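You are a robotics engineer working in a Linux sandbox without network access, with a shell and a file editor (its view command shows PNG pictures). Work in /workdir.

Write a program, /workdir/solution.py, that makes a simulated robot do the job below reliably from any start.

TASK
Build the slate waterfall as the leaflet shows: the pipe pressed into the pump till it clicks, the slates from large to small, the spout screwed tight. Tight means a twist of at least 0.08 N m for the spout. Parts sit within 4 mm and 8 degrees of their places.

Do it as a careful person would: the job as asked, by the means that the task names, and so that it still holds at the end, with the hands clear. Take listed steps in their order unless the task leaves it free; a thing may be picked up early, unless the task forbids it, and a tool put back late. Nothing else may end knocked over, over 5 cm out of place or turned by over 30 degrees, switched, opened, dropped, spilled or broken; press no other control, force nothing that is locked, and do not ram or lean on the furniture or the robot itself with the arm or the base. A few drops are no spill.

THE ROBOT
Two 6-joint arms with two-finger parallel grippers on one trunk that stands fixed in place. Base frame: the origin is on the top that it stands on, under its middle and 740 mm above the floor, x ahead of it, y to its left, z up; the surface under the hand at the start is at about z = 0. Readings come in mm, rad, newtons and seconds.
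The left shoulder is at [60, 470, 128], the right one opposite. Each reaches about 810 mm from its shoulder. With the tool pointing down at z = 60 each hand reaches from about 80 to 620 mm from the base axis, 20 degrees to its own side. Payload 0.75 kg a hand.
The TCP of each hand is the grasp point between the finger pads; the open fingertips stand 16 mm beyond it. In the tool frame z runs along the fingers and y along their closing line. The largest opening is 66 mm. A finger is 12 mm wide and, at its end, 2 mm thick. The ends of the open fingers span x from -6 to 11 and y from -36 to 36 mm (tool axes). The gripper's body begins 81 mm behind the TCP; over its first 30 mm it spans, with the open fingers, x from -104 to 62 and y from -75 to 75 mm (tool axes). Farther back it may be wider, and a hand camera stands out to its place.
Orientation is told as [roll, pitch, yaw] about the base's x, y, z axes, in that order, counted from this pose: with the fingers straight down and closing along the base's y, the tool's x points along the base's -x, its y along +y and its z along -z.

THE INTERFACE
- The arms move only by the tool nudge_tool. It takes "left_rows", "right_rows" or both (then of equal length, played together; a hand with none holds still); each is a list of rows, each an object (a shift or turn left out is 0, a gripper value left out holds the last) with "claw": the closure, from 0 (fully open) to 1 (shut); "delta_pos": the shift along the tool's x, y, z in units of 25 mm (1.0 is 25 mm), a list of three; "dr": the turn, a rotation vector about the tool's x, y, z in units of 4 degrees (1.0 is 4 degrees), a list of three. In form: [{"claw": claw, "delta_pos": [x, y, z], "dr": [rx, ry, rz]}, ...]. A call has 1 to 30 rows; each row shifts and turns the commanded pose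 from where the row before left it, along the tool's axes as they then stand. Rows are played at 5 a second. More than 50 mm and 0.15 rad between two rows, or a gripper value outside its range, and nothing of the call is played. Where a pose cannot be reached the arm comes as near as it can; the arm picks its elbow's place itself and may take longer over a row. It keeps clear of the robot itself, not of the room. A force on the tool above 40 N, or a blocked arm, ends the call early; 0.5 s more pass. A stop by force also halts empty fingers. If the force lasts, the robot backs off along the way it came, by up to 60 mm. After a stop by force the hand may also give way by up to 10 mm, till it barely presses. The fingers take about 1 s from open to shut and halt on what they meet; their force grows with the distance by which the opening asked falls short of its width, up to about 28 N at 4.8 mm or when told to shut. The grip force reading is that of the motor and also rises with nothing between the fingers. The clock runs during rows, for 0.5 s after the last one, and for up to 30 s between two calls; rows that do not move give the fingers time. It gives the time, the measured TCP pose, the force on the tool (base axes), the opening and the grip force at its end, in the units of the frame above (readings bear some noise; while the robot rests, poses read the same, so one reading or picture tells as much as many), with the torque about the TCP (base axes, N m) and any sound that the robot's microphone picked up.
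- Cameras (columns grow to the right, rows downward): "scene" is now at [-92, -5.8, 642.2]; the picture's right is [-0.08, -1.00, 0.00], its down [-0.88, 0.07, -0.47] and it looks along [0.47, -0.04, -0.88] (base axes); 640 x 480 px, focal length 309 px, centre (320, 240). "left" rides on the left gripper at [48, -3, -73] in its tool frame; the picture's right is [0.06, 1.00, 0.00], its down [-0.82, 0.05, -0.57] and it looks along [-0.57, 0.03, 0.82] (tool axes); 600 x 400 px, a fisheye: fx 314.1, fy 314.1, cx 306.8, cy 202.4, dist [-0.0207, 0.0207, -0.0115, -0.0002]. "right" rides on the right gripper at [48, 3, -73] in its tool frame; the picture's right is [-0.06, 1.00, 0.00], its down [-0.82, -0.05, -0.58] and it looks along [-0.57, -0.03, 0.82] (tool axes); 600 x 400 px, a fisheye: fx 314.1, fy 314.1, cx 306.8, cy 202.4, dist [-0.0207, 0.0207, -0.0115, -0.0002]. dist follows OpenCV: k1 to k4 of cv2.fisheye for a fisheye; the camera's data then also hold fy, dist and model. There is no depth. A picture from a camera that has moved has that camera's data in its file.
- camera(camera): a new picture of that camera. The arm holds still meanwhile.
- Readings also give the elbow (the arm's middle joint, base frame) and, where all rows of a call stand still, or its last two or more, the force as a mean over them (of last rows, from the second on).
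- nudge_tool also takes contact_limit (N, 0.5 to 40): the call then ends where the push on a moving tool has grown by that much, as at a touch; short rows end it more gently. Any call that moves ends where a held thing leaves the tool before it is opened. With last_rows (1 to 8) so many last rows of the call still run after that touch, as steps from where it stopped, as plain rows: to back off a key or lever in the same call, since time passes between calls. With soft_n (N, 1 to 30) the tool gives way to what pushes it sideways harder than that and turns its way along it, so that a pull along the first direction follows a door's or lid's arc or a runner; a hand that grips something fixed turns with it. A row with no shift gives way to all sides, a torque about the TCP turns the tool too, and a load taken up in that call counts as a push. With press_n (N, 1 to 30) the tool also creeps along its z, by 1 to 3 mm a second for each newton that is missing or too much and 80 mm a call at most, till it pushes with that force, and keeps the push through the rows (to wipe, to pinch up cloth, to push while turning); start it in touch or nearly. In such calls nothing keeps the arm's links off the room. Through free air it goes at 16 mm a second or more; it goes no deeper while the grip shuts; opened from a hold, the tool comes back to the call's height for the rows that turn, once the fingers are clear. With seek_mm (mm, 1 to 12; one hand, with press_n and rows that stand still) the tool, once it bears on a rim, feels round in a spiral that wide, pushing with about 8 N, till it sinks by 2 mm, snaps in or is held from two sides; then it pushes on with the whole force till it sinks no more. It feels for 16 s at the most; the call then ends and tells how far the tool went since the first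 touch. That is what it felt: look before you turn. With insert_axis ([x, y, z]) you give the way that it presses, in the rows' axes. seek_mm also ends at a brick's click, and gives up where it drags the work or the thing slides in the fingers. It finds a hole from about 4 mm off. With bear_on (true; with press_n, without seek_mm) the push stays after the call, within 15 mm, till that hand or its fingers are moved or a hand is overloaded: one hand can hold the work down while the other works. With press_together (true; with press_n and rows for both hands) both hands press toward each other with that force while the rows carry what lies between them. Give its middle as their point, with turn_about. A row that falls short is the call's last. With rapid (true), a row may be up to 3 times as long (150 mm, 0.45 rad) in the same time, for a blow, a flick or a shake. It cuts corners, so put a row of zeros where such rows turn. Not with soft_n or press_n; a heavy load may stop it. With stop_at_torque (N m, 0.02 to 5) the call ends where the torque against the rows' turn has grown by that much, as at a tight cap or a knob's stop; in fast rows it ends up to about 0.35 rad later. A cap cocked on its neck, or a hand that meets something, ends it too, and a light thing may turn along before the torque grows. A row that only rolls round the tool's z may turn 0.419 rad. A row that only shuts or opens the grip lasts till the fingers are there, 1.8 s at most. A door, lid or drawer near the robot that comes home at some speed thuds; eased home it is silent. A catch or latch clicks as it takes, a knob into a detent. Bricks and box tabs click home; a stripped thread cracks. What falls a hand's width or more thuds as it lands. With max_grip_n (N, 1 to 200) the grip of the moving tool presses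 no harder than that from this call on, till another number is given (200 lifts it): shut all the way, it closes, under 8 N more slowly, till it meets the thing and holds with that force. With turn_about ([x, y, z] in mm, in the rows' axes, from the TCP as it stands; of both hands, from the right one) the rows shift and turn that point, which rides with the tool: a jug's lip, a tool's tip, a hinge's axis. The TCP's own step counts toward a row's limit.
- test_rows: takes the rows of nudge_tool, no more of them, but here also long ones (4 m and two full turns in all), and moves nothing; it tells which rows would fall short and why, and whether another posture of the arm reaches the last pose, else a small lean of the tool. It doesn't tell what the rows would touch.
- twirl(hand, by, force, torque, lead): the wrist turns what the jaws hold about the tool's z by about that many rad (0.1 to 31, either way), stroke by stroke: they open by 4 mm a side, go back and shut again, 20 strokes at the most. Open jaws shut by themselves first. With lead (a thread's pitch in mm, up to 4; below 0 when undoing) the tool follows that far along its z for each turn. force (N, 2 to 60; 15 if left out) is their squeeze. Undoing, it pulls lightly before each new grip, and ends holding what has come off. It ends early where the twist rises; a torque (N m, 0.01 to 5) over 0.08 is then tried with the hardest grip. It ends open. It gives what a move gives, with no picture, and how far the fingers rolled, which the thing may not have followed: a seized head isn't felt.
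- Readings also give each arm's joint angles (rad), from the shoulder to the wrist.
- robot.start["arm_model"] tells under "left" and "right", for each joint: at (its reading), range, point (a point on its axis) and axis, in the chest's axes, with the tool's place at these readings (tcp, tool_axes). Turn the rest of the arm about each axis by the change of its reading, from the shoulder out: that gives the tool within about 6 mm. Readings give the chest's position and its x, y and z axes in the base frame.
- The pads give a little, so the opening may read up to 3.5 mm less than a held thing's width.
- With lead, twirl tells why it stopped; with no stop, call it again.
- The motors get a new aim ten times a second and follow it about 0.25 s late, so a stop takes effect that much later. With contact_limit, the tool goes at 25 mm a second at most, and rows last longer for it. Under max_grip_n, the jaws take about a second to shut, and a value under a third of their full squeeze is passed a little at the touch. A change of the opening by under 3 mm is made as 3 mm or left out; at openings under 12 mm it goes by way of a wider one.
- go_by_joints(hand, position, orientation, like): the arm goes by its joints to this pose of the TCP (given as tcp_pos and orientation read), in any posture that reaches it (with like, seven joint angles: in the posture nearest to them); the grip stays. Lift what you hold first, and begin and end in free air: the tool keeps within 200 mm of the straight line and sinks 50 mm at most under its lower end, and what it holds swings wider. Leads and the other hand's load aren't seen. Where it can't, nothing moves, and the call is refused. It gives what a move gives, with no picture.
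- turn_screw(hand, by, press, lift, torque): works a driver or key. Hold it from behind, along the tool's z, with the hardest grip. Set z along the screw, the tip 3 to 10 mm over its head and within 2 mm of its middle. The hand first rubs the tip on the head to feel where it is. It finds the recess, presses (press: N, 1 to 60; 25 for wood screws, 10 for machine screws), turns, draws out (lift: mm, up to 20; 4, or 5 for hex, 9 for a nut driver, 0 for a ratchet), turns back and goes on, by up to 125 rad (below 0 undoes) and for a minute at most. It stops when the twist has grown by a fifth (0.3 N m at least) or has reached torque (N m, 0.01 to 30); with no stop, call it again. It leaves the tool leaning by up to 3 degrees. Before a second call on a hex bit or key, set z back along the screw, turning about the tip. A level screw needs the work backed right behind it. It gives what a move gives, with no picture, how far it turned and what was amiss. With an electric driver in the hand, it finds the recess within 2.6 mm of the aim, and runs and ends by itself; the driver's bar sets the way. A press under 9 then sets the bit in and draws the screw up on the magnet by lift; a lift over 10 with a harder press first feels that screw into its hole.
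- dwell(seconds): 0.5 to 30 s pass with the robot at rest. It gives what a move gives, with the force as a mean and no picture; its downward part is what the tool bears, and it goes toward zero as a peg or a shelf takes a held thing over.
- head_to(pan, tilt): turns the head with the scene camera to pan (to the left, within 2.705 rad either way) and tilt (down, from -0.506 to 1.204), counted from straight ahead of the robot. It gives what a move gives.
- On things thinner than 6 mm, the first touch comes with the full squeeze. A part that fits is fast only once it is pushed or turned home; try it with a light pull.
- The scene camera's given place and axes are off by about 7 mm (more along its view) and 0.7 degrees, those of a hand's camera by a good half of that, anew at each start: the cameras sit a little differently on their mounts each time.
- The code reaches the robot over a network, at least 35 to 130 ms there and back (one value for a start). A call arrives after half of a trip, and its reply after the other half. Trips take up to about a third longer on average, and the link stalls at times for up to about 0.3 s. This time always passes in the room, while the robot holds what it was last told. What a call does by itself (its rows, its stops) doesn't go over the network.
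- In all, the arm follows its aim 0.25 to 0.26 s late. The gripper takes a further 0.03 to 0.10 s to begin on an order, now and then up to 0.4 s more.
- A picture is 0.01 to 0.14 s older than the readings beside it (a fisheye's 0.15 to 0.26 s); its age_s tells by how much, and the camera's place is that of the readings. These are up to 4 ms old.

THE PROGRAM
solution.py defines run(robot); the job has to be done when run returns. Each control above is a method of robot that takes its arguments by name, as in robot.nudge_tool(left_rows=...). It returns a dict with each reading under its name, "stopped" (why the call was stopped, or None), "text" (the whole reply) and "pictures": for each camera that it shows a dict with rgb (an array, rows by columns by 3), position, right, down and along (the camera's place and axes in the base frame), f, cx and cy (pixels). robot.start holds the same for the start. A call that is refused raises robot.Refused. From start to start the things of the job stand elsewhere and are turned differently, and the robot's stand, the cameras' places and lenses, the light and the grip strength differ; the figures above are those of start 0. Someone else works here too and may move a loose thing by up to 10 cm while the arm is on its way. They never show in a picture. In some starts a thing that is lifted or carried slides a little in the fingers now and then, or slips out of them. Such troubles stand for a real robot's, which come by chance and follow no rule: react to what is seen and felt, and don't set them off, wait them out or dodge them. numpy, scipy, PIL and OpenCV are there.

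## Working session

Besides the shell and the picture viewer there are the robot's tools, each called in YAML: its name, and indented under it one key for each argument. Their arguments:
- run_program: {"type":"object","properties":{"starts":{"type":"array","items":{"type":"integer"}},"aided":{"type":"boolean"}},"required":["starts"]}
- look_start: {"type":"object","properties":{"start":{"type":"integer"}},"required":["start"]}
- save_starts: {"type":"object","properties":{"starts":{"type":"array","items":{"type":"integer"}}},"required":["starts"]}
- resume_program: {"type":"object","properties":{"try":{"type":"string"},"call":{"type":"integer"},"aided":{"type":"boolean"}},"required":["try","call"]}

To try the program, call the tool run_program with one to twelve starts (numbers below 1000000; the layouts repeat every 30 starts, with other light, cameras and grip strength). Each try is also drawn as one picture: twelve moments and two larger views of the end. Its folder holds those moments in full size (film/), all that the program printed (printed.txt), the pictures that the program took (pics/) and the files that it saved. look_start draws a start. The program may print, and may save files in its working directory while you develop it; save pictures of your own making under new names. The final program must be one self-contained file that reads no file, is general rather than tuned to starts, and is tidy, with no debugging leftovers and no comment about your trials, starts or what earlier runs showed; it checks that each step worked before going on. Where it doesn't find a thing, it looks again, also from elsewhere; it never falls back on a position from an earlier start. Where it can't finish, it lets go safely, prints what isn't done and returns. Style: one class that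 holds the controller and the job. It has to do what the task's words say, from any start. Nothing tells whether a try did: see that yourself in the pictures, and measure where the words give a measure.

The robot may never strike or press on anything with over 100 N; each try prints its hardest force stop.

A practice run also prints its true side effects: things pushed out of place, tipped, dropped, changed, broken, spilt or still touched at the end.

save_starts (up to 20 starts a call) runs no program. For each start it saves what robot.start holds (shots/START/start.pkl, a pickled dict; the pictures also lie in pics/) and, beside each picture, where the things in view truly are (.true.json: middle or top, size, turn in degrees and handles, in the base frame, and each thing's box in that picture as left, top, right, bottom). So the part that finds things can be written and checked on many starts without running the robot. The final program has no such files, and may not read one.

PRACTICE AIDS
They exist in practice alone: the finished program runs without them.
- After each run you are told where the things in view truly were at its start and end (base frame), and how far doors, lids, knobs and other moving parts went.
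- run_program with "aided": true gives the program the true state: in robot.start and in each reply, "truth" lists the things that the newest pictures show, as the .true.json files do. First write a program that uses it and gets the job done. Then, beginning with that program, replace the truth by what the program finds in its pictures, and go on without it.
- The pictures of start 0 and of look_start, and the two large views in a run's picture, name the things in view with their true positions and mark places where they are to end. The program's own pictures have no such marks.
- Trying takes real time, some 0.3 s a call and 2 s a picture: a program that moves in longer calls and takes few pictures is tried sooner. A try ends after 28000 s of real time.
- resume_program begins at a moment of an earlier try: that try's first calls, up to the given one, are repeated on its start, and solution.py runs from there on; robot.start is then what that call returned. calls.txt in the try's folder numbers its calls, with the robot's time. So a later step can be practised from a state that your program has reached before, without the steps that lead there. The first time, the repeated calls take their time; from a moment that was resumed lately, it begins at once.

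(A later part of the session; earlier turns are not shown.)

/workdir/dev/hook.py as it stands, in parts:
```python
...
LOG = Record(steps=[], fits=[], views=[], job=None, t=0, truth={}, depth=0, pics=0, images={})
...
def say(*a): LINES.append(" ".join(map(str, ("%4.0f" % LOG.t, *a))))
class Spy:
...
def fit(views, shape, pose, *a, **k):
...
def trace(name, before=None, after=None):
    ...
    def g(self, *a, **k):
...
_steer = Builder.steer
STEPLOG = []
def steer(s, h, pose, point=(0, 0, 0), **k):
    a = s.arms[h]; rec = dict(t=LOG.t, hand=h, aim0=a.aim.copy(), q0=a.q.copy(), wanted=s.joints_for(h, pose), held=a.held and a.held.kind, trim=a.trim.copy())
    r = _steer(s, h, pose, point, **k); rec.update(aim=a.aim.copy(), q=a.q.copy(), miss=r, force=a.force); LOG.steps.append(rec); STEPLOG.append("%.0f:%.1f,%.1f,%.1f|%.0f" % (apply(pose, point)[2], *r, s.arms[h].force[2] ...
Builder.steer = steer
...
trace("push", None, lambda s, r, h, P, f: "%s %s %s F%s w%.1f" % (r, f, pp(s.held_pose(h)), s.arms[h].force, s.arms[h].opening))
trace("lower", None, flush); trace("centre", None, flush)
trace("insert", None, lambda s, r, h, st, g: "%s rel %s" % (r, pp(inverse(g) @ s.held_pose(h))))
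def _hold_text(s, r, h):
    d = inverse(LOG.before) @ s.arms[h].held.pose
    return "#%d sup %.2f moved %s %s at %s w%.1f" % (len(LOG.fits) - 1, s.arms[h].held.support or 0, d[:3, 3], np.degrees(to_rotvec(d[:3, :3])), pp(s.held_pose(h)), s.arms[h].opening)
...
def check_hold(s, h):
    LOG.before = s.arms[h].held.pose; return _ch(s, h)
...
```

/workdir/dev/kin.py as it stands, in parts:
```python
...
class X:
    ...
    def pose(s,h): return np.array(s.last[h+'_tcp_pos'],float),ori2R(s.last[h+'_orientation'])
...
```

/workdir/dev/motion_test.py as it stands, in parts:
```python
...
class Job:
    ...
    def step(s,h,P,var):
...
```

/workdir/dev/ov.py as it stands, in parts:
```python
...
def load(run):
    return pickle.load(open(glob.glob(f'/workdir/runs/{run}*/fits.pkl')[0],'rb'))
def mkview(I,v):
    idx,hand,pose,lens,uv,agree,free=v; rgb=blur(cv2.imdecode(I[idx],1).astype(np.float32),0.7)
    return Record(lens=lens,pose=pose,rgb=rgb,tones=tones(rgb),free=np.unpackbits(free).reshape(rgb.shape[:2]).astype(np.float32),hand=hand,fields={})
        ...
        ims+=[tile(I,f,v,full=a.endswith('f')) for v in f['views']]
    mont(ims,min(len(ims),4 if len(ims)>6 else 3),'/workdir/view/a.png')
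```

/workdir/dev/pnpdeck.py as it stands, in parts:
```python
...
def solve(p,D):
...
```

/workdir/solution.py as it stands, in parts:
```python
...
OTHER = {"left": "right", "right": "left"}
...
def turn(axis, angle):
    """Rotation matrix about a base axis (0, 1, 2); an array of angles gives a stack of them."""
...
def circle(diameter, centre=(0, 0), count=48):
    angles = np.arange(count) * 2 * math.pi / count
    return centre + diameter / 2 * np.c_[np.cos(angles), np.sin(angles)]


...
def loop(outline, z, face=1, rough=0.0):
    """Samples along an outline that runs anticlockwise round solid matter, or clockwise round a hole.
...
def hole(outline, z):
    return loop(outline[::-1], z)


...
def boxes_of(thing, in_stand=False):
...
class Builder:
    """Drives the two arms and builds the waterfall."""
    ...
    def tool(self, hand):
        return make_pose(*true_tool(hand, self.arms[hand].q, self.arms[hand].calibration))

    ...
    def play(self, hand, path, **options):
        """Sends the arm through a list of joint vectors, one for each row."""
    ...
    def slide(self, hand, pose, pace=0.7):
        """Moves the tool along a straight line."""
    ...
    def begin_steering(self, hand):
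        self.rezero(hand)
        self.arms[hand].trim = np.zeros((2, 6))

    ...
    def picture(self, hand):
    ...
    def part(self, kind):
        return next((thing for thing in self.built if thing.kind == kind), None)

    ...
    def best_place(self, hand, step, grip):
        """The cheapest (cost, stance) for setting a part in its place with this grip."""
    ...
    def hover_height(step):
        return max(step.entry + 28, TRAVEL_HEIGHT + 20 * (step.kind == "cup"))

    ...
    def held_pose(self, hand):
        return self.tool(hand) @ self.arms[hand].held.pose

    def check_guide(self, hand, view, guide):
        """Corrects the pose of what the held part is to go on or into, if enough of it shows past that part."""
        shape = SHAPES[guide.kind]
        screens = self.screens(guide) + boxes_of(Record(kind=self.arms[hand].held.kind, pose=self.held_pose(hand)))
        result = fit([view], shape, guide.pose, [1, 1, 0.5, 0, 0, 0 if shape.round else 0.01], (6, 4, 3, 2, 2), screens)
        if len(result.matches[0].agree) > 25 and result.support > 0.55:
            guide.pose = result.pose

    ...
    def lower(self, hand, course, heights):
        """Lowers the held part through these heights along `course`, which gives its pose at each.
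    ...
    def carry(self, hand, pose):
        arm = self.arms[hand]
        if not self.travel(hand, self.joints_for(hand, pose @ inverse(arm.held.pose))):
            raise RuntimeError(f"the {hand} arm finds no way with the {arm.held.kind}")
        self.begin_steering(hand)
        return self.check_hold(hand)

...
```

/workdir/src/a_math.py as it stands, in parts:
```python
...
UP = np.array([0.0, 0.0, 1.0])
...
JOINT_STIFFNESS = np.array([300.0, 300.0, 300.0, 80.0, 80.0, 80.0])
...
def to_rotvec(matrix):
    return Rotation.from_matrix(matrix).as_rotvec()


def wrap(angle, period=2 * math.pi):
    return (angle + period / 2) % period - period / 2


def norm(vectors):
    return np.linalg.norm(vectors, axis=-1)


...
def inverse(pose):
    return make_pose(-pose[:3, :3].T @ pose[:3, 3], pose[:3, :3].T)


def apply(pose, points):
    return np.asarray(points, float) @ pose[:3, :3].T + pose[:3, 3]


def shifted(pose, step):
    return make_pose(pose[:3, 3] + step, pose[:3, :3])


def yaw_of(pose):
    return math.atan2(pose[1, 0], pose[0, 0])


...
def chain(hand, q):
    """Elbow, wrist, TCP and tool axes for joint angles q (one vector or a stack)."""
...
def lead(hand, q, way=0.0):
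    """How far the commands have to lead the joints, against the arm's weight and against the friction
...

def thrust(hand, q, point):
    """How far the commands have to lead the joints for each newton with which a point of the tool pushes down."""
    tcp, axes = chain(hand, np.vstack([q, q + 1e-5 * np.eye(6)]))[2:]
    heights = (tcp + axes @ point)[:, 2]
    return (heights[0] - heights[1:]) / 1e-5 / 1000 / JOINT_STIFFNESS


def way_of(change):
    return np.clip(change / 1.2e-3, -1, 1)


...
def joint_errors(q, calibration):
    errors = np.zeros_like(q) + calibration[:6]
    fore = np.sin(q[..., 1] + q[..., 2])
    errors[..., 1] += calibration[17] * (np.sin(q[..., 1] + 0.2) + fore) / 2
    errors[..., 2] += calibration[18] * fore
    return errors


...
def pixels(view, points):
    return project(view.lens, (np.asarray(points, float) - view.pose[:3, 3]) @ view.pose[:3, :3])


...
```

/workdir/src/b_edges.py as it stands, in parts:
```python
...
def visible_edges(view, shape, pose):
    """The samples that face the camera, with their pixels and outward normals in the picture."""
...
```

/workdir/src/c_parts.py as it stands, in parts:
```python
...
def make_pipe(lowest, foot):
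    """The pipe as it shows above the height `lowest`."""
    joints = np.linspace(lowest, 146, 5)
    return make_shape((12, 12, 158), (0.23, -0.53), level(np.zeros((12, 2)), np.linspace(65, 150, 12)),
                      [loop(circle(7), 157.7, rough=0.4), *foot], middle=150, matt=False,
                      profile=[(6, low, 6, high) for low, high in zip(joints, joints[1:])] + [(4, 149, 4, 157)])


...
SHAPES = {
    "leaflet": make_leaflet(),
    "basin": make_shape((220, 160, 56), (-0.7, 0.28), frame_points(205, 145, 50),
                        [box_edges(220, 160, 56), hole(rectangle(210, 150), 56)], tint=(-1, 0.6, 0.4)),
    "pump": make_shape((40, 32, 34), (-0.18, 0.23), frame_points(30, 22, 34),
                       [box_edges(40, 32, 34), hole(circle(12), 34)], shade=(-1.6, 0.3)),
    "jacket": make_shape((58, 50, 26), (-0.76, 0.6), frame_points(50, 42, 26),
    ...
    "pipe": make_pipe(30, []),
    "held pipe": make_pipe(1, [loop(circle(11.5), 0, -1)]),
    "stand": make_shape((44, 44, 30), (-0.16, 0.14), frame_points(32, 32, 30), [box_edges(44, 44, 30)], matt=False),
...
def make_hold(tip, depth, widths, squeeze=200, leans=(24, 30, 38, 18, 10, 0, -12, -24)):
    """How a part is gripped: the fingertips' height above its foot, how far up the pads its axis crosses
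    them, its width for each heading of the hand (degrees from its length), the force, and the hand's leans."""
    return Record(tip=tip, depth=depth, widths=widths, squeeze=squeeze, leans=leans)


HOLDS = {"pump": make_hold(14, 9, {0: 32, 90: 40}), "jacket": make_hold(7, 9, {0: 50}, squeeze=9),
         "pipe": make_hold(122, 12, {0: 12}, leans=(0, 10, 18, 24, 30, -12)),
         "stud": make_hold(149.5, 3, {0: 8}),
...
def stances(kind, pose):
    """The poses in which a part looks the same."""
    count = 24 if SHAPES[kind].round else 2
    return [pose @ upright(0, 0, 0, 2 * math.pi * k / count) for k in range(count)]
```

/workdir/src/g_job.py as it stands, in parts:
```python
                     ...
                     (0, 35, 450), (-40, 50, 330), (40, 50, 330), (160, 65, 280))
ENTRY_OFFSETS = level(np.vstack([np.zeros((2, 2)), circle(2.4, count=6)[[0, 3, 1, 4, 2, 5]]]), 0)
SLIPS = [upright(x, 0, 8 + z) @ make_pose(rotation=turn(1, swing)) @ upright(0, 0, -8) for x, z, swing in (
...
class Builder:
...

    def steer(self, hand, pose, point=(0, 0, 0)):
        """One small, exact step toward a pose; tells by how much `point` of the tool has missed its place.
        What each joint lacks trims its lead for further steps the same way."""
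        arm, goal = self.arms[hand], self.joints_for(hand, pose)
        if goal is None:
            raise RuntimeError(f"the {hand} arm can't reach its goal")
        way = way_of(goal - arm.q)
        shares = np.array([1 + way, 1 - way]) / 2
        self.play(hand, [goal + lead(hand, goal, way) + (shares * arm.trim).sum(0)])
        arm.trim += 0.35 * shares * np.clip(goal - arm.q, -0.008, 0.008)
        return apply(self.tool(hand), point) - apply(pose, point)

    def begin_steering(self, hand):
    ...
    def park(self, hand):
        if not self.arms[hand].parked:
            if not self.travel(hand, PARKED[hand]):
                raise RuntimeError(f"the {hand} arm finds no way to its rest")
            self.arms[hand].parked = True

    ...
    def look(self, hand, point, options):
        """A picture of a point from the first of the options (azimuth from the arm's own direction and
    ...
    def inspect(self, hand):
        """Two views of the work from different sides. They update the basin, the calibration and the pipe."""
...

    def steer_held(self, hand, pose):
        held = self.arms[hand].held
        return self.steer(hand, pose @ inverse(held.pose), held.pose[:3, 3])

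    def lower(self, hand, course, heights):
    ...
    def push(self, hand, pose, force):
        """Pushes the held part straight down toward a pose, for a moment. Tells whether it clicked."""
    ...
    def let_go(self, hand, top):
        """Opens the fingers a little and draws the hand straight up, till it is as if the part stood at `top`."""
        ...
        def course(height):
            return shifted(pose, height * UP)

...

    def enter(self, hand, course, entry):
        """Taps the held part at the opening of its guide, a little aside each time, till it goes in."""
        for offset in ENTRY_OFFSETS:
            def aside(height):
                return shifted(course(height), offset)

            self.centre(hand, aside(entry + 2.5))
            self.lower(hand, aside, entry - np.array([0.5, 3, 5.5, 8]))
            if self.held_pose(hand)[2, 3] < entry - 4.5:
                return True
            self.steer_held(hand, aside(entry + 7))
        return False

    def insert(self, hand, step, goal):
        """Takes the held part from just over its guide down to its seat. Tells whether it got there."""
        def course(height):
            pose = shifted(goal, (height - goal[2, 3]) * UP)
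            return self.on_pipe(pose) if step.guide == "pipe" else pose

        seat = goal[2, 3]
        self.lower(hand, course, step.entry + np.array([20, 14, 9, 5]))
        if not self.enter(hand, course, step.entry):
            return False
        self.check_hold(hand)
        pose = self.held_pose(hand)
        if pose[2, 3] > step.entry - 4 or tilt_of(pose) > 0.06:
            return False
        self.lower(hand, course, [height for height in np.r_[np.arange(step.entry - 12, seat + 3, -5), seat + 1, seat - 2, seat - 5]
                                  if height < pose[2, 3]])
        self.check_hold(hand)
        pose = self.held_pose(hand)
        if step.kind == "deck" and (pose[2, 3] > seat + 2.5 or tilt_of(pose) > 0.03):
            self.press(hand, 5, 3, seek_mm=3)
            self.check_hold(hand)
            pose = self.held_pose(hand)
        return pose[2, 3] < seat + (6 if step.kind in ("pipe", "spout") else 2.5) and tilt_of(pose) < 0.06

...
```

```bash
cd /workdir && python3 - <<'E'
import re
p='src/c_parts.py'; s=open(p).read()
s=s.replace('hole(circle(12), 34)]','hole(circle(13), 34)]')
s=s.replace('"pipe": make_hold(122, 12, {0: 12}, leans=(0, 10, 18, 24, 30, -12)),','"pipe": make_hold(31, 12, {0: 12}, leans=(41,)),')
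open(p,'w').write(s)
p='src/a_math.py'; s=open(p).read()
old=s[s.index('def thrust('):s.index('def way_of')]
new='''def leverage(hand, q, point):
    """How far a point of the tool moves with each joint (3 x 6, mm/rad)."""
    tcp, axes = chain(hand, np.vstack([q, q + 1e-5 * np.eye(6)]))[2:]
    places = tcp + axes @ point
    return (places[1:] - places[0]).T / 1e-5


def thrust(hand, q, point):
    """How far the commands have to lead the joints for each newton with which a point of the tool pushes down."""
    return -leverage(hand, q, point)[2] / 1000 / JOINT_STIFFNESS


'''
s=s.replace(old,new); open(p,'w').write(s)
E
cat > dev/exp4.py <<'E'

def jog(s, hand, change, learn=True):
    arm = s.arms[hand]
    goal, way = arm.q + change, np.sign(change)
    shares = np.array([1 + way, 1 - way]) / 2
    aim = goal + lead(hand, goal, way) + (shares * arm.trim).sum(0)
    q0 = arm.q
    s.play(hand, [aim, aim])
    JOG.append((change * 1e3, (arm.q - q0) * 1e3))
    if learn: arm.trim += 0.5 * shares * np.clip(goal - arm.q, -0.004, 0.004) * (change != 0)
JOG = []
def levers(s, hand):
    arm = s.arms[hand]
    return leverage(hand, arm.q + joint_errors(arm.q, arm.calibration), arm.held.pose[:3, 3])
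def fine(s, hand, xy):
    hist = []
    for _ in range(6):
        miss = xy - s.held_pose(hand)[:2, 3]; hist.append(round(float(norm(miss)), 2))
        if norm(miss) < 0.15: break
        change = np.zeros(6); change[[3, 4]] = np.linalg.solve(levers(s, hand)[:2, [3, 4]], miss)
        change[np.abs(change) < 3e-4] = 0
        jog(s, hand, change)
    return hist
def dip(s, hand, z, learn):
    change = np.zeros(6); change[1] = (z - s.held_pose(hand)[2, 3]) / levers(s, hand)[2, 1]
    jog(s, hand, change, learn)
_place = Builder.place
def place(s, hand, step):
    if step.kind != "pipe": return _place(s, hand, step)
    arm, top = s.arms[hand], s.hover_height(step)
    goal = s.best_place(hand, step, arm.held.grip)[1]
    view = s.carry(hand, shifted(goal, (top - goal[2, 3]) * UP))
    s.slide(hand, shifted(goal, (step.entry + 14 - goal[2, 3]) * UP) @ inverse(arm.held.pose))
    s.begin_steering(hand)
    view = s.check_hold(hand); s.check_guide(hand, view, s.part("pump"))
    goal = min(stances(step.kind, s.goal(step)), key=lambda pose: abs(wrap(yaw_of(pose) - yaw_of(goal))))
    at = lambda h: shifted(goal, (h - goal[2, 3]) * UP)
    s.lower(hand, at, [50, 47, 44.5]); 
    ahead = goal[:3, 0]; side = goal[:3, 1]
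    z = lambda: s.held_pose(hand)[2, 3]
    hole_ = lambda: apply(s.part("pump").pose, 34 * UP)
    rel = lambda: np.round((s.held_pose(hand)[:3, 3] - hole_()) @ goal[:3, :3], 2).tolist()
    out = open('exp.txt', 'a'); rec = []
    offs = [(0, 2.5), (0, 0), (0, 0)] + [(x, y) for y in (0, 0.5, -0.5) for x in (0.5, -0.5, 1, -1, 1.5, -1.5, 0)] + [(0, 1), (0, -1), (0, 0)]
    for k, (x, y) in enumerate(offs):
        L = levers(s, hand)
        if abs(z() - hole_()[2] - 2.5) > 0.7: dip(s, hand, hole_()[2] + 2.5, True)
        drift = L[:2, 1] / L[2, 1] * (hole_()[2] - z())
        hist = fine(s, hand, (hole_() + x * ahead + y * side)[:2] - drift)
        log = [(x, y), hist, "hov", rel()]
        dip(s, hand, hole_()[2] - 2.2, False); log += ["tap", rel(), "F%.0f" % arm.force[2]]
        view = s.picture(hand); tool = s.tool(hand)
        pump = s.part("pump"); foot = s.held_pose(hand)
        screens = s.screens(pump) + boxes_of(Record(kind="pipe", pose=foot))
        rp = fit([view], SHAPES["pump"], pump.pose, [1, 1, 0, 0, 0, 0.01], (4, 3, 2, 2), screens)
        rf = fit([view], SHAPES["held pipe"], foot, [1, 1, 1, 0.01, 0.01, 0], (4, 3, 2, 2), s.screens(None))
        d = inverse(foot) @ rf.pose
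        log += ["#%d pump" % (len(LOG.fits) - 2), np.round((apply(rp.pose, 34 * UP) - hole_()) @ goal[:3, :3], 2).tolist(), "%.2f" % rp.support, "foot", np.round(d[:3, 3], 2).tolist(), np.round(np.degrees(to_rotvec(d[:3, :3]))[:2], 1).tolist(), "%.2f" % rf.support]
        if k == 0:
            pump.pose = rp.pose; foot = rf.pose
            ray = foot[:3, 3] - view.pose[:3, 3]; fix = ray * (hole_()[2] - foot[2, 3]) / ray[2]
            arm.held.pose = inverse(tool) @ shifted(foot, fix); log += ["fix", np.round(fix, 2).tolist()]
        else:
            if z() < hole_()[2] - 0.7:
                dip(s, hand, z() - 3, False); log += ["more", rel()]
        print(*log, file=out, flush=True)
        dip(s, hand, hole_()[2] + 2.5, False)
    for c, m in JOG: print(np.round(c, 1).tolist(), np.round(m, 1).tolist(), file=open('jog.txt', 'a'))
    raise SystemError("done")
Builder.place = place
E
cat src/[a-z]_*.py dev/hook.py dev/exp4.py > solution.py && python3 -c "import solution"
```

```text
(no output)
```

run_program:
  starts: [60]
  aided: true

```text
start 60: the program ran to its end; ended at 568 s after 493 calls; force stops 0; side effects: fall pipe is still touched; picture: runs/036_start60/film.png
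truly, at the start (base frame, mm): waterfall basin middle [178.0, 9.0, 28.0], turned 2.0 degrees; cordless pump middle [396.0, 75.0, 17.0], turned -100.0 degrees; filter jacket middle [35.0, 168.0, 13.0], turned -119.0 degrees; basin deck middle [334.0, 295.0, 11.0], turned -90.0 degrees; largest slate middle [189.0, -203.0, 5.0], turned -84.0 degrees; spacer middle [347.0, -129.0, 7.0], turned -92.0 degrees; large slate middle [414.0, -182.0, 5.0], turned -84.0 degrees; spacer middle [355.0, -453.0, 7.0], turned 47.0 degrees; middle slate middle [386.0, -47.0, 5.0], turned 47.0 degrees; spacer middle [357.0, -303.0, 7.0], turned -123.0 degrees; small slate middle [31.0, -131.0, 5.0], turned -117.0 degrees; spacer middle [438.0, -363.0, 7.0], turned -86.0 degrees; smallest slate middle [276.0, -313.0, 5.0], turned 160.0 degrees; plant cup middle [161.0, -342.0, 33.0], turned -166.0 degrees; plant cup middle [349.0, -509.0, 33.0], turned -8.0 degrees; riser pipe middle [158.0, 322.0, 84.0], turned -101.0 degrees
truly, at the end (base frame, mm): waterfall basin middle [177.0, 9.0, 28.0], turned 2.0 degrees; cordless pump middle [178.0, 9.0, 23.0], turned 2.0 degrees; filter jacket middle [177.0, 9.0, 25.0], turned 2.0 degrees; basin deck middle [334.0, 295.0, 11.0], turned -90.0 degrees; largest slate middle [189.0, -203.0, 5.0], turned -84.0 degrees; spacer middle [347.0, -129.0, 7.0], turned -92.0 degrees; large slate middle [414.0, -182.0, 5.0], turned -84.0 degrees; spacer middle [355.0, -453.0, 7.0], turned 47.0 degrees; middle slate middle [386.0, -47.0, 5.0], turned 47.0 degrees; spacer middle [357.0, -303.0, 7.0], turned -123.0 degrees; small slate middle [31.0, -131.0, 5.0], turned -117.0 degrees; spacer middle [438.0, -363.0, 7.0], turned -86.0 degrees; smallest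 slate middle [276.0, -313.0, 5.0], turned 160.0 degrees; plant cup middle [161.0, -342.0, 33.0], turned -166.0 degrees; plant cup middle [349.0, -509.0, 33.0], turned -8.0 degrees; riser pipe middle [182.0, 4.0, 123.0], turned 39.0 degrees
SystemError('done')
END t=568 cpu=12 pics=68
```

```bash
cd /workdir && cat runs/036*/exp.txt; head -40 runs/036*/jog.txt; ./lg 036 | tail -12
```

```text
(0, 2.5) [4.31, 0.65, 0.35, 0.35, 0.13] hov [0.01, 2.89, 3.5] tap [-0.22, 2.54, -0.49] F4 #94 pump [0.06, 0.03, -0.0] 0.87 foot [-0.34, -0.12, 0.22] [-0.1, -0.1] 0.91 fix [0.18, 0.13, 0.19]
(0, 0) [2.16, 0.53, 0.31, 0.26, 0.17, 0.7] hov [-0.61, -0.26, 1.55] tap [-0.27, -0.79, 0.07] F5 #96 pump [-0.12, -0.03, 0.0] 0.79 foot [0.05, -0.01, 0.05] [-0.0, -0.1] 0.91
(0, 0) [1.6, 0.99, 1.17, 1.28, 0.85, 0.29] hov [-0.09, 0.14, 2.85] tap [-0.1, -0.28, 0.07] F4 #98 pump [-0.09, -0.07, 0.0] 0.87 foot [-0.18, -0.08, -0.19] [-0.1, -0.0] 0.90
(0.5, 0) [1.14, 1.53, 1.21, 1.08, 1.47, 0.6] hov [1.07, 0.43, 3.36] tap [0.29, -0.55, 0.08] F4 #100 pump [0.18, 0.09, -0.0] 0.84 foot [-0.04, -0.09, -0.09] [-0.1, -0.1] 0.90
(-0.5, 0) [1.48, 0.98, 0.76, 0.73, 0.6, 1.74] hov [-1.17, -1.36, 1.76] tap [-1.85, -1.06, -0.04] F6 #102 pump [-0.09, 0.06, -0.0] 0.74 foot [0.0, -0.05, -0.17] [-0.1, -0.0] 0.91
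(1, 0) [3.64, 0.74, 0.67, 0.11] hov [0.94, 0.29, 4.58] tap [1.13, -0.76, -0.16] F4 #104 pump [-0.0, -0.25, 0.01] 0.83 foot [0.18, -0.09, 0.0] [-0.1, -0.1] 0.88
(-1, 0) [2.36, 1.63, 0.14] hov [-0.9, 0.49, 0.87] tap [-0.83, 0.77, -0.01] F3 #106 pump [-0.04, -0.16, 0.0] 0.67 foot [0.25, -0.02, 0.0] [-0.0, -0.1] 0.91
(1.5, 0) [2.77, 0.89, 0.22, 0.66, 1.15, 0.73] hov [1.12, -0.2, 2.94] tap [1.68, -1.34, -0.03] F2 #108 pump [-0.12, 0.15, -0.0] 0.81 foot [0.25, -0.02, 0.0] [-0.0, -0.1] 0.91
(-1.5, 0) [3.1, 0.14] hov [-1.41, 0.69, 1.58] tap [-1.47, 1.08, 0.1] F4 #110 pump [0.07, -0.06, 0.0] 0.69 foot [-0.19, 0.02, -0.42] [0.0, 0.1] 0.91
(0, 0) [2.61, 0.26, 0.29, 0.32, 0.32, 0.24] hov [-0.55, 0.11, 3.61] tap [-0.3, -0.25, 0.25] F3 #112 pump [-0.04, 0.05, -0.0] 0.69 foot [0.3, -0.01, -0.0] [0.0, -0.1] 0.95
(0.5, 0.5) [1.17, 0.48, 1.02, 0.33, 0.43, 0.59] hov [0.02, 1.09, 4.41] tap [0.36, -0.02, 0.18] F2 #114 pump [-0.31, 0.06, -0.0] 0.82 foot [0.14, 0.02, -0.0] [0.0, -0.0] 0.91
(-0.5, 0.5) [1.39, 1.14, 0.79, 0.15, 0.77, 0.25] hov [-0.53, 0.32, 2.84] tap [-0.08, 0.67, 0.26] F2 #116 pump [0.28, -0.0, 0.0] 0.76 foot [-0.35, -0.0, -0.48] [0.0, 0.1] 0.92
(1, 0.5) [1.53, 1.08, 0.04] hov [0.98, 0.84, 4.18] tap [1.13, 0.21, 0.24] F3 #118 pump [-0.01, 0.04, -0.0] 0.84 foot [0.02, 0.02, -0.31] [0.0, 0.1] 0.86
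(-1, 0.5) [2.25, 0.47, 0.3, 0.2, 1.48, 0.44] hov [-0.96, 2.29, 4.12] tap [-0.66, 1.3, 0.48] F4 #120 pump [0.22, -0.05, 0.0] 0.78 foot [-0.24, -0.01, -0.63] [0.0, 0.2] 0.92
(1.5, 0.5) [3.22, 0.88, 0.29, 0.77, 0.41, 0.42] hov [1.37, 1.84, 5.51] tap [2.35, -0.12, -2.74] F1 #122 pump [-0.18, 0.08, -0.0] 0.81 foot [0.35, 0.01, 0.0] [0.0, -0.0] 0.95 more [2.11, 0.24, -5.04]
(-1.5, 0.5) [4.11, 1.38, 0.84, 0.7, 0.78, 0.42] hov [-1.32, 1.18, 3.07] tap [-1.19, 1.89, 0.28] F2 #124 pump [-0.65, 0.5, -0.01] 0.80 foot [-0.4, 0.03, -0.59] [0.1, 0.2] 0.92
(0, 0.5) [3.15, 1.47, 1.39, 0.83, 0.83, 0.18] hov [-0.24, 2.6, 3.48] tap [-0.1, 1.73, 0.55] F4 #126 pump [-0.61, 0.31, -0.01] 0.76 foot [-0.6, 0.04, -0.56] [0.1, 0.3] 0.87
(0.5, -0.5) [1.31, 1.62, 0.79, 0.59, 0.59, 0.42] hov [-0.16, 2.08, 4.13] tap [0.06, 1.58, 0.32] F5 #128 pump [-0.66, 0.4, -0.01] 0.71 foot [-0.23, 0.09, -0.36] [0.1, 0.2] 0.85
(-0.5, -0.5) [2.32, 0.64, 0.96, 0.4, 0.56, 0.76] hov [0.02, 0.56, 4.8] tap [0.27, -1.23, 0.21] F3 #130 pump [-0.76, 0.5, -0.01] 0.74 foot [-0.37, 0.06, -0.61] [0.1, 0.3] 0.87
(1, -0.5) [0.81, 0.26, 0.07] hov [0.99, 0.04, 3.18] tap [1.26, -0.12, 0.03] F3 #132 pump [-0.54, 0.35, -0.01] 0.80 foot [0.17, 0.1, -0.05] [0.1, 0.1] 0.79
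(-1, -0.5) [2.56, 1.6, 1.46, 0.52, 0.74, 0.79] hov [-0.75, 1.43, 0.91] tap [-0.92, 1.16, 0.54] F4 #134 pump [-0.65, 0.41, -0.01] 0.69 foot [0.47, 0.15, 0.1] [0.2, -0.0] 0.74
(1.5, -0.5) [3.05, 1.36, 1.04, 1.77, 0.91, 0.87] hov [2.15, -1.07, 3.78] tap [2.53, -1.49, -0.16] F1 #136 pump [-0.56, 0.38, -0.01] 0.80 foot [0.02, 0.11, -0.23] [0.1, 0.1] 0.82
(-1.5, -0.5) [3.72, 0.97, 0.47, 0.07] hov [-1.48, 0.14, 0.85] tap [-1.65, 0.24, 0.55] F5 #138 pump [-0.32, 0.32, -0.01] 0.70 foot [-0.53, 0.02, -0.73] [0.1, 0.3] 0.88
(0, -0.5) [2.45, 0.42, 0.37, 0.04] hov [-0.01, -0.11, 4.49] tap [0.87, -0.42, 0.38] F3 #140 pump [-0.26, 0.41, -0.01] 0.75 foot [-0.54, 0.03, -0.74] [0.1, 0.3] 0.89
(0, 1) [1.57, 0.26, 0.63, 0.66, 0.46, 0.49] hov [0.09, 2.1, 2.28] tap [-0.29, 2.04, 0.23] F3 #142 pump [-0.43, 0.34, -0.01] 0.75 foot [-0.5, 0.08, -0.82] [0.1, 0.3] 0.88
(0, -1) [2.84, 2.05, 0.7, 0.4, 0.49, 0.47] hov [-0.34, -0.79, 4.26] tap [-0.93, -1.63, 0.51] F2 #144 pump [-0.22, 0.59, -0.01] 0.79 foot [0.35, 0.02, -0.29] [0.1, 0.1] 0.79
(0, 0) [2.04, 0.72, 0.62, 1.1, 0.94, 0.61] hov [-0.45, -0.29, 4.45] tap [-0.41, -1.54, 0.44] F2 #146 pump [-0.29, 0.4, -0.01] 0.78 foot [-0.4, -0.0, -0.71] [0.1, 0.3] 0.89
[0.0, 0.0, 0.0, -8.3, -16.8, 0.0] [0.3, -0.4, 0.5, -8.3, -14.5, -0.5]
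[0.0, 0.0, 0.0, -1.1, -2.6, 0.0] [-0.1, -0.6, 0.8, -0.7, -2.0, 0.3]
[0.0, 0.0, 0.0, -0.5, -1.4, 0.0] [0.0, 0.4, -0.6, 0.3, 0.8, 0.5]
[0.0, 0.0, 0.0, -0.6, -1.4, 0.0] [-0.0, 0.5, -1.2, 0.2, 0.5, -0.6]
[0.0, 12.4, 0.0, 0.0, 0.0, 0.0] [-0.4, 8.3, -0.3, 1.6, -1.8, -0.2]
[0.0, -5.5, 0.0, 0.0, 0.0, 0.0] [-0.1, -0.3, -0.3, 0.3, 0.5, 1.0]
[0.0, -5.0, 0.0, 0.0, 0.0, 0.0] [-0.1, -2.1, 1.1, -1.1, 0.3, 1.1]
[0.0, 0.0, 0.0, -3.6, 8.8, 0.0] [-0.1, -1.1, 1.5, -6.7, 6.3, -0.8]
[0.0, 0.0, 0.0, 2.7, 0.8, 0.0] [-0.2, 0.7, -1.2, 3.5, 0.5, -0.1]
[0.0, 0.0, 0.0, 0.0, 1.3, 0.0] [0.1, -0.3, 0.4, -0.0, -0.1, 0.2]
[0.0, 0.0, 0.0, -0.4, 1.1, 0.0] [0.3, 0.5, 0.2, -2.0, 1.0, 2.1]
[0.0, 0.0, 0.0, 0.8, 0.0, 0.0] [0.1, -0.6, -0.3, 4.5, -0.3, -2.8]
[0.0, 0.0, 0.0, -3.7, 0.9, 0.0] [-0.2, 0.1, -0.2, 0.7, 2.2, 1.0]
[0.0, 8.2, 0.0, 0.0, 0.0, 0.0] [0.1, 3.0, 1.3, -2.3, 0.1, 2.2]
[0.0, -6.0, 0.0, 0.0, 0.0, 0.0] [0.4, -4.6, 2.3, -1.8, -2.4, 1.5]
[0.0, -2.5, 0.0, 0.0, 0.0, 0.0] [-0.2, 0.1, -1.5, 2.4, 3.7, -0.4]
[0.0, 0.0, 0.0, -7.2, -3.4, 0.0] [0.1, -0.8, -1.4, -2.5, -4.1, -2.0]
[0.0, 0.0, 0.0, -4.2, 2.6, 0.0] [-0.1, 1.2, -0.6, -9.2, 5.8, 2.5]
[0.0, 0.0, 0.0, 5.5, -2.6, 0.0] [0.3, -1.6, 2.3, 9.3, -8.3, 1.6]
[0.0, 0.0, 0.0, -5.3, 3.6, 0.0] [-0.5, 0.7, -1.8, -8.0, 5.8, -0.1]
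[0.0, 0.0, 0.0, 4.5, -0.6, 0.0] [0.2, -0.3, 0.8, 4.3, -0.2, 0.6]
[0.0, 0.0, 0.0, -0.7, -1.1, 0.0] [0.1, 0.3, -0.8, 0.2, 0.4, -0.4]
[0.0, 11.1, 0.0, 0.0, 0.0, 0.0] [0.4, 7.4, -1.7, -0.4, 1.9, 0.3]
[0.0, -6.1, 0.0, 0.0, 0.0, 0.0] [-0.2, -5.6, 0.5, 0.4, 0.8, 0.9]
[0.0, 0.0, 0.0, -5.9, -1.0, 0.0] [-0.3, -0.6, 0.2, -2.7, -7.7, -1.1]
[0.0, 0.0, 0.0, -2.6, 6.3, 0.0] [0.2, -0.2, 0.4, -0.7, 1.2, 0.5]
[0.0, 0.0, 0.0, -2.4, 4.9, 0.0] [-0.1, -0.4, 0.7, -0.1, -0.2, 0.2]
[0.0, 0.0, 0.0, -2.4, 4.3, 0.0] [0.1, 0.7, -1.2, -9.7, 4.2, 1.4]
[0.0, 0.0, 0.0, 7.5, 1.7, 0.0] [-0.2, -1.2, 2.0, 4.1, -0.7, 2.8]
[0.0, 0.0, 0.0, 3.2, 0.3, 0.0] [-0.0, 1.2, -2.0, 1.1, 3.1, -0.2]
[0.0, 12.2, 0.0, 0.0, 0.0, 0.0] [1.6, 7.7, -1.0, 1.3, 3.2, -2.5]
[0.0, -5.9, 0.0, 0.0, 0.0, 0.0] [-0.0, -5.5, -0.6, 2.7, 4.9, 0.3]
[0.0, 0.0, 0.0, -0.9, -6.3, 0.0] [-0.1, -0.8, 1.0, -5.5, -9.1, 2.0]
[0.0, 0.0, 0.0, 4.6, 1.8, 0.0] [0.6, 0.6, 0.8, 4.8, 4.7, 5.1]
[0.0, 0.0, 0.0, -1.7, -2.9, 0.0] [0.2, 0.3, -0.1, -0.0, -0.0, 0.3]
[0.0, 0.0, 0.0, -2.1, -2.6, 0.0] [-0.5, -1.5, 1.6, 0.2, -2.9, -1.8]
[0.0, 0.0, 0.0, -1.8, -2.1, 0.0] [1.1, -0.0, -1.0, -4.7, -6.8, 0.3]
[0.0, 0.0, 0.0, 1.0, 7.3, 0.0] [-1.5, 0.8, -1.6, 10.6, 13.8, -2.2]
[0.0, 8.7, 0.0, 0.0, 0.0, 0.0] [0.6, 3.3, 0.1, 1.3, -2.7, 0.0]
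[0.0, -6.2, 0.0, 0.0, 0.0, 0.0] [0.2, -3.6, -1.2, 0.9, 2.1, -0.2]
 277 inspect -> left basin (178.1 11.2 0.0 y2.0 t0.0) true waterfall basin [178.0, 9.0, 28.0] y2
 277 install ======== pipe
 284 confirm -> True left pipe (156.9 322.8 5.0 y0.0 t0.0) 1.85 #88 true riser pipe [158.0, 322.0, 84.0] y-101
 284 pick pipe left lean 41 w 12 cost 4.7 from (156.9 322.8 5.0 y75.0 t0.0) to (177.2 10.8 26.0 y-147.9 t0.0)
 293 fit#89 pick pipe sup 0.93 seen 0.95 moved [-0.1  0.5 -0.1] [0.3 0.  0. ]
 302 steps 83:-0.1,-0.7,-0.3|3 73:0.2,0.1,-0.6|2 65:-0.6,0.7,-0.7|3 58:-0.5,-0.4,0.4|2 52:-0.1,0.1,0.6|1 47:-0.2,-0.5,-0.6|1 43:-0.1,-0.2,0.4|3
 308 check_hold -> #90 sup 0.90 moved [ 2.2 -0.1 -0.3] [-0.3 -0.5 -0. ] at (157.0 322.7 100.1 y75.2 t0.3) w10.7
 308 pick -> width 10.7
 322 check_hold -> #91 sup 0.85 moved [-0. -0.  0.] [-0.  0.  0.] at (179.2 11.5 97.7 y-148.0 t0.7) w10.7
 326 check_hold -> #92 sup 0.89 moved [-0. -0. -0.] [-0.  0. -0.] at (179.2 12.7 51.9 y-148.0 t0.8) w10.7
 326 fit#93 check_guide pump sup 0.86 seen 0.63 moved [ 0.4 -0.1 -0.4] [-0.  -0.  -0.4]
 329 lower -> 50:0.4,1.5,-1.6|-0 47:1.5,-0.9,-0.4|0 44:-0.2,1.3,-1.6|1
```

```bash
cd /workdir && cat > dev/t40.py <<'E'
from ov import *
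F,I=load('036_'); ims=[]
for n in map(int,sys.argv[1:]):
    f=F[n]; g=F[n+1]; V=mkview(I,f['views'][0])
    raw=cv2.imdecode(I[f['views'][0][0]],1)
    c=pixels(V,apply(f['pose'],34*UP)); sc=7; size=560
    M=np.float32([[-sc,0,size/2+sc*c[0]],[0,-sc,size/2+sc*c[1]]])
    im=cv2.warpAffine(np.uint8(255*(raw[:,:,::-1]/255.)**.6),M,(size,size),flags=cv2.INTER_CUBIC)
    im2=im.copy()
    for h,col in ((f,(0,0,255)),(g,(0,255,0))):
        for p in visible_edges(V,SHAPES[h['kind']],h['pose']).uv:
            q=M@np.r_[p,1]; cv2.circle(im2,(int(q[0]*16),int(q[1]*16)),20,col,-1,cv2.LINE_AA,4)
    cv2.putText(im,str(n),(4,14),0,.5,(0,255,255)); ims.append(np.vstack([im,im2]))
    print(n, np.round(apply(inverse(g['pose']),V.pose[:3,3]),1))
cv2.imwrite('/workdir/view/a.png',np.hstack(ims))
E
cd dev && python3 t40.py 98 118 122
```

```text
98 [-84.   -3.4  71.6]
118 [-84.3  -3.3  71.6]
122 [-84.5  -3.3  71.4]
```

View /workdir/view/a.png

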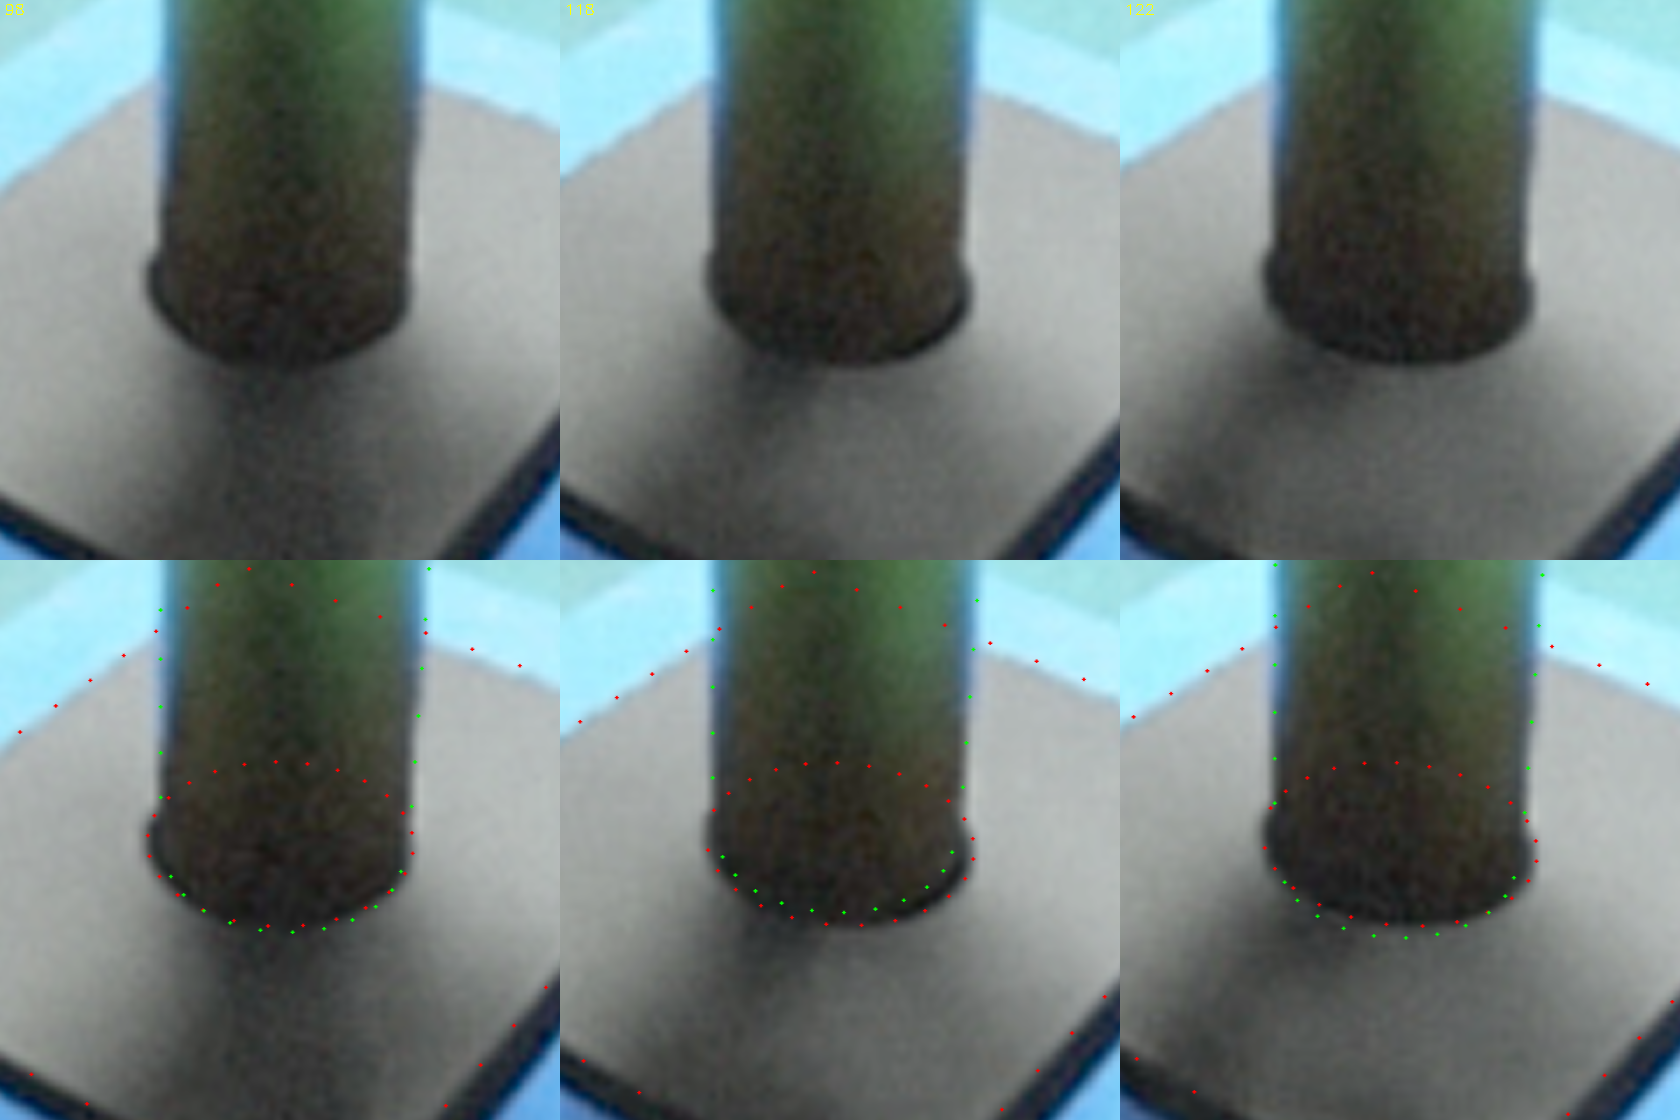

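```bash
cd /workdir && python3 - <<'E'
p='src/c_parts.py'; s=open(p).read()
s=s.replace('"held pipe": make_pipe(1, [loop(circle(11.5), 0, -1)]),','"held pipe": make_pipe(3, [loop(circle(12), 1.9, -1)]),')
open(p,'w').write(s)
p='src/g_job.py'; s=open(p).read()
old=s[s.index('ENTRY_OFFSETS ='):s.index('SLIPS =')]
s=s.replace(old,'''TAP_OFFSETS = np.array([(0.5 * math.cos(2.4 * k), 0.35 * math.sin(2.4 * k), 0) for k in range(30)]) * np.sqrt(np.arange(30))[:, None]
''')
s=s.replace('''    def steer(self, hand, pose, point=(0, 0, 0)):
        """One small, exact step toward a pose; tells by how much `point` of the tool has missed its place.
        What each joint lacks trims its lead for further steps the same way."""''','''    def steer(self, hand, pose, point=(0, 0, 0)):
        """One small, exact step toward a pose; tells by how much `point` of the tool has missed its place.
        Unless it was held up, what each joint lacks trims its lead for further steps the same way."""''')
s=s.replace('''        arm.trim += 0.35 * shares * np.clip(goal - arm.q, -0.008, 0.008)
        return apply(self.tool(hand), point) - apply(pose, point)
''','''        miss = apply(self.tool(hand), point) - apply(pose, point)
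        if miss[2] < 1.2 or arm.free_air:
            arm.trim += 0.35 * shares * np.clip(goal - arm.q, -0.008, 0.008)
        return miss
''')
s=s.replace('''        if miss[2] < 1.2 or arm.free_air:''','''        if free or miss[2] < 1.2:''').replace('def steer(self, hand, pose, point=(0, 0, 0)):','def steer(self, hand, pose, point=(0, 0, 0), free=True):')
s=s.replace('''    def steer_held(self, hand, pose):
        held = self.arms[hand].held
        return self.steer(hand, pose @ inverse(held.pose), held.pose[:3, 3])
''','''    def steer_held(self, hand, pose, free=True):
        held = self.arms[hand].held
        return self.steer(hand, pose @ inverse(held.pose), held.pose[:3, 3], free)
''')
old=s[s.index('    def enter(self'):s.index('    def insert(self')]
s=s.replace(old,'''    def enter(self, hand, course, entry):
        """Taps the held part lightly on the opening at height `entry`, a little aside each time, till it sinks in."""
        ledge, tool = entry, self.tool(hand)
        for offset in TAP_OFFSETS @ turn(2, yaw_of(tool)).T:
            for rise in (5, 2):
                self.steer_held(hand, shifted(course(ledge + rise), offset))
            for depth, needed in ((2, 0.8), (4.5, 2.2), (7, 3.5)):
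                self.steer_held(hand, shifted(course(ledge - depth), offset), free=False)
                height = self.held_pose(hand)[2, 3]
                if height > ledge - needed:
                    break
            else:
                return True
            ledge = np.clip(height, entry - 2.5, entry + 2.5)
        return False

''')
open(p,'w').write(s)
p='dev/hook.py'; s=open(p).read()
s=s.replace('def steer(s, h, pose, point=(0, 0, 0), **k):','def steer(s, h, pose, point=(0, 0, 0), *aa, **k):').replace('_steer(s, h, pose, point, **k)','_steer(s, h, pose, point, *aa, **k)')
s=s.replace('trace("lower", None, flush); trace("centre", None, flush)','''trace("lower", None, flush); trace("centre", None, flush)
def _enter_text(s, r, *a):
    t = "%s after %d steps: " % (r, len(STEPLOG)) + " ".join(STEPLOG[-14:]); STEPLOG.clear(); return t
trace("enter", None, _enter_text)''')
open(p,'w').write(s)
E
cat > dev/exp5.py <<'E'

_place = Builder.place
def place(s, hand, step):
    if step.kind != "pipe": return _place(s, hand, step)
    arm, top = s.arms[hand], s.hover_height(step)
    goal = s.best_place(hand, step, arm.held.grip)[1]
    view = s.carry(hand, shifted(goal, (top - goal[2, 3]) * UP))
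    other = OTHER[hand]; foot = s.held_pose(hand)[:3, 3]
    s.slide(hand, shifted(s.tool(hand), 60 * UP)); foot = s.held_pose(hand)[:3, 3]
    arm.parked = True
    v = s.look(other, foot, [(0, 5, 190), (0, 12, 190), (0, 20, 190), (20, 12, 200), (-20, 12, 200)])
    if v: cv2.imwrite("side.png", np.asarray(LOG.last["rgb"])[:, :, ::-1])
    arm.parked = False
    s.park(other)
    s.slide(hand, shifted(goal, (step.entry + 24 - goal[2, 3]) * UP) @ inverse(arm.held.pose))
    s.begin_steering(hand)
    for trial in range(6):
        view = s.check_hold(hand); s.check_guide(hand, view, s.part("pump"))
        goal = min(stances(step.kind, s.goal(step)), key=lambda pose: abs(wrap(yaw_of(pose) - yaw_of(goal))))
        at = lambda h: shifted(goal, (h - goal[2, 3]) * UP)
        s.lower(hand, at, [56, 52, 48])
        ok = s.enter(hand, at, 40)
        say("rel", (s.held_pose(hand)[:3, 3] - apply(s.part("pump").pose, 34 * UP)) @ goal[:3, :3])
        if trial >= 4 and ok: break
        s.slide(hand, shifted(s.tool(hand), (60 - s.held_pose(hand)[2, 3]) * UP))
    if ok:
        s.lower(hand, at, [33, 30, 28, 26, 24])
        for f in (6, 9, 12, 15, 18, 21, 25):
            if s.push(hand, at(s.held_pose(hand)[2, 3]), f): break
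        s.check_hold(hand)
        s.built.append(s.let_go(hand, 170)); s.inspect(hand)
    raise SystemError("done")
Builder.place = place
E
cat src/[a-z]_*.py dev/hook.py dev/exp5.py > solution.py && python3 -c "import solution"
```

```text
(no output)
```

run_program:
  starts: [60]
  aided: true

```text
start 60: the program ran to its end; ended at 447 s after 335 calls; force stops 0; side effects: none; picture: runs/037_start60/film.png
truly, at the start (base frame, mm): waterfall basin middle [178.0, 9.0, 28.0], turned 2.0 degrees; cordless pump middle [396.0, 75.0, 17.0], turned -100.0 degrees; filter jacket middle [35.0, 168.0, 13.0], turned -119.0 degrees; basin deck middle [334.0, 295.0, 11.0], turned -90.0 degrees; largest slate middle [189.0, -203.0, 5.0], turned -84.0 degrees; spacer middle [347.0, -129.0, 7.0], turned -92.0 degrees; large slate middle [414.0, -182.0, 5.0], turned -84.0 degrees; spacer middle [355.0, -453.0, 7.0], turned 47.0 degrees; middle slate middle [386.0, -47.0, 5.0], turned 47.0 degrees; spacer middle [357.0, -303.0, 7.0], turned -123.0 degrees; small slate middle [31.0, -131.0, 5.0], turned -117.0 degrees; spacer middle [438.0, -363.0, 7.0], turned -86.0 degrees; smallest slate middle [276.0, -313.0, 5.0], turned 160.0 degrees; plant cup middle [161.0, -342.0, 33.0], turned -166.0 degrees; plant cup middle [349.0, -509.0, 33.0], turned -8.0 degrees; riser pipe middle [158.0, 322.0, 84.0], turned -101.0 degrees
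truly, at the end (base frame, mm): waterfall basin middle [178.0, 9.0, 28.0], turned 2.0 degrees; cordless pump middle [178.0, 10.0, 23.0], turned 2.0 degrees; filter jacket middle [178.0, 10.0, 25.0], turned 2.0 degrees; basin deck middle [334.0, 295.0, 11.0], turned -90.0 degrees; largest slate middle [189.0, -203.0, 5.0], turned -84.0 degrees; spacer middle [347.0, -129.0, 7.0], turned -92.0 degrees; large slate middle [414.0, -182.0, 5.0], turned -84.0 degrees; spacer middle [355.0, -453.0, 7.0], turned 47.0 degrees; middle slate middle [386.0, -47.0, 5.0], turned 47.0 degrees; spacer middle [357.0, -303.0, 7.0], turned -123.0 degrees; small slate middle [31.0, -131.0, 5.0], turned -117.0 degrees; spacer middle [438.0, -363.0, 7.0], turned -86.0 degrees; smallest slate middle [276.0, -313.0, 5.0], turned 160.0 degrees; plant cup middle [161.0, -342.0, 33.0], turned -166.0 degrees; plant cup middle [349.0, -509.0, 33.0], turned -8.0 degrees; riser pipe middle [178.0, 10.0, 105.0], turned 41.0 degrees
SystemError('done')
END t=447 cpu=11 pics=45
```

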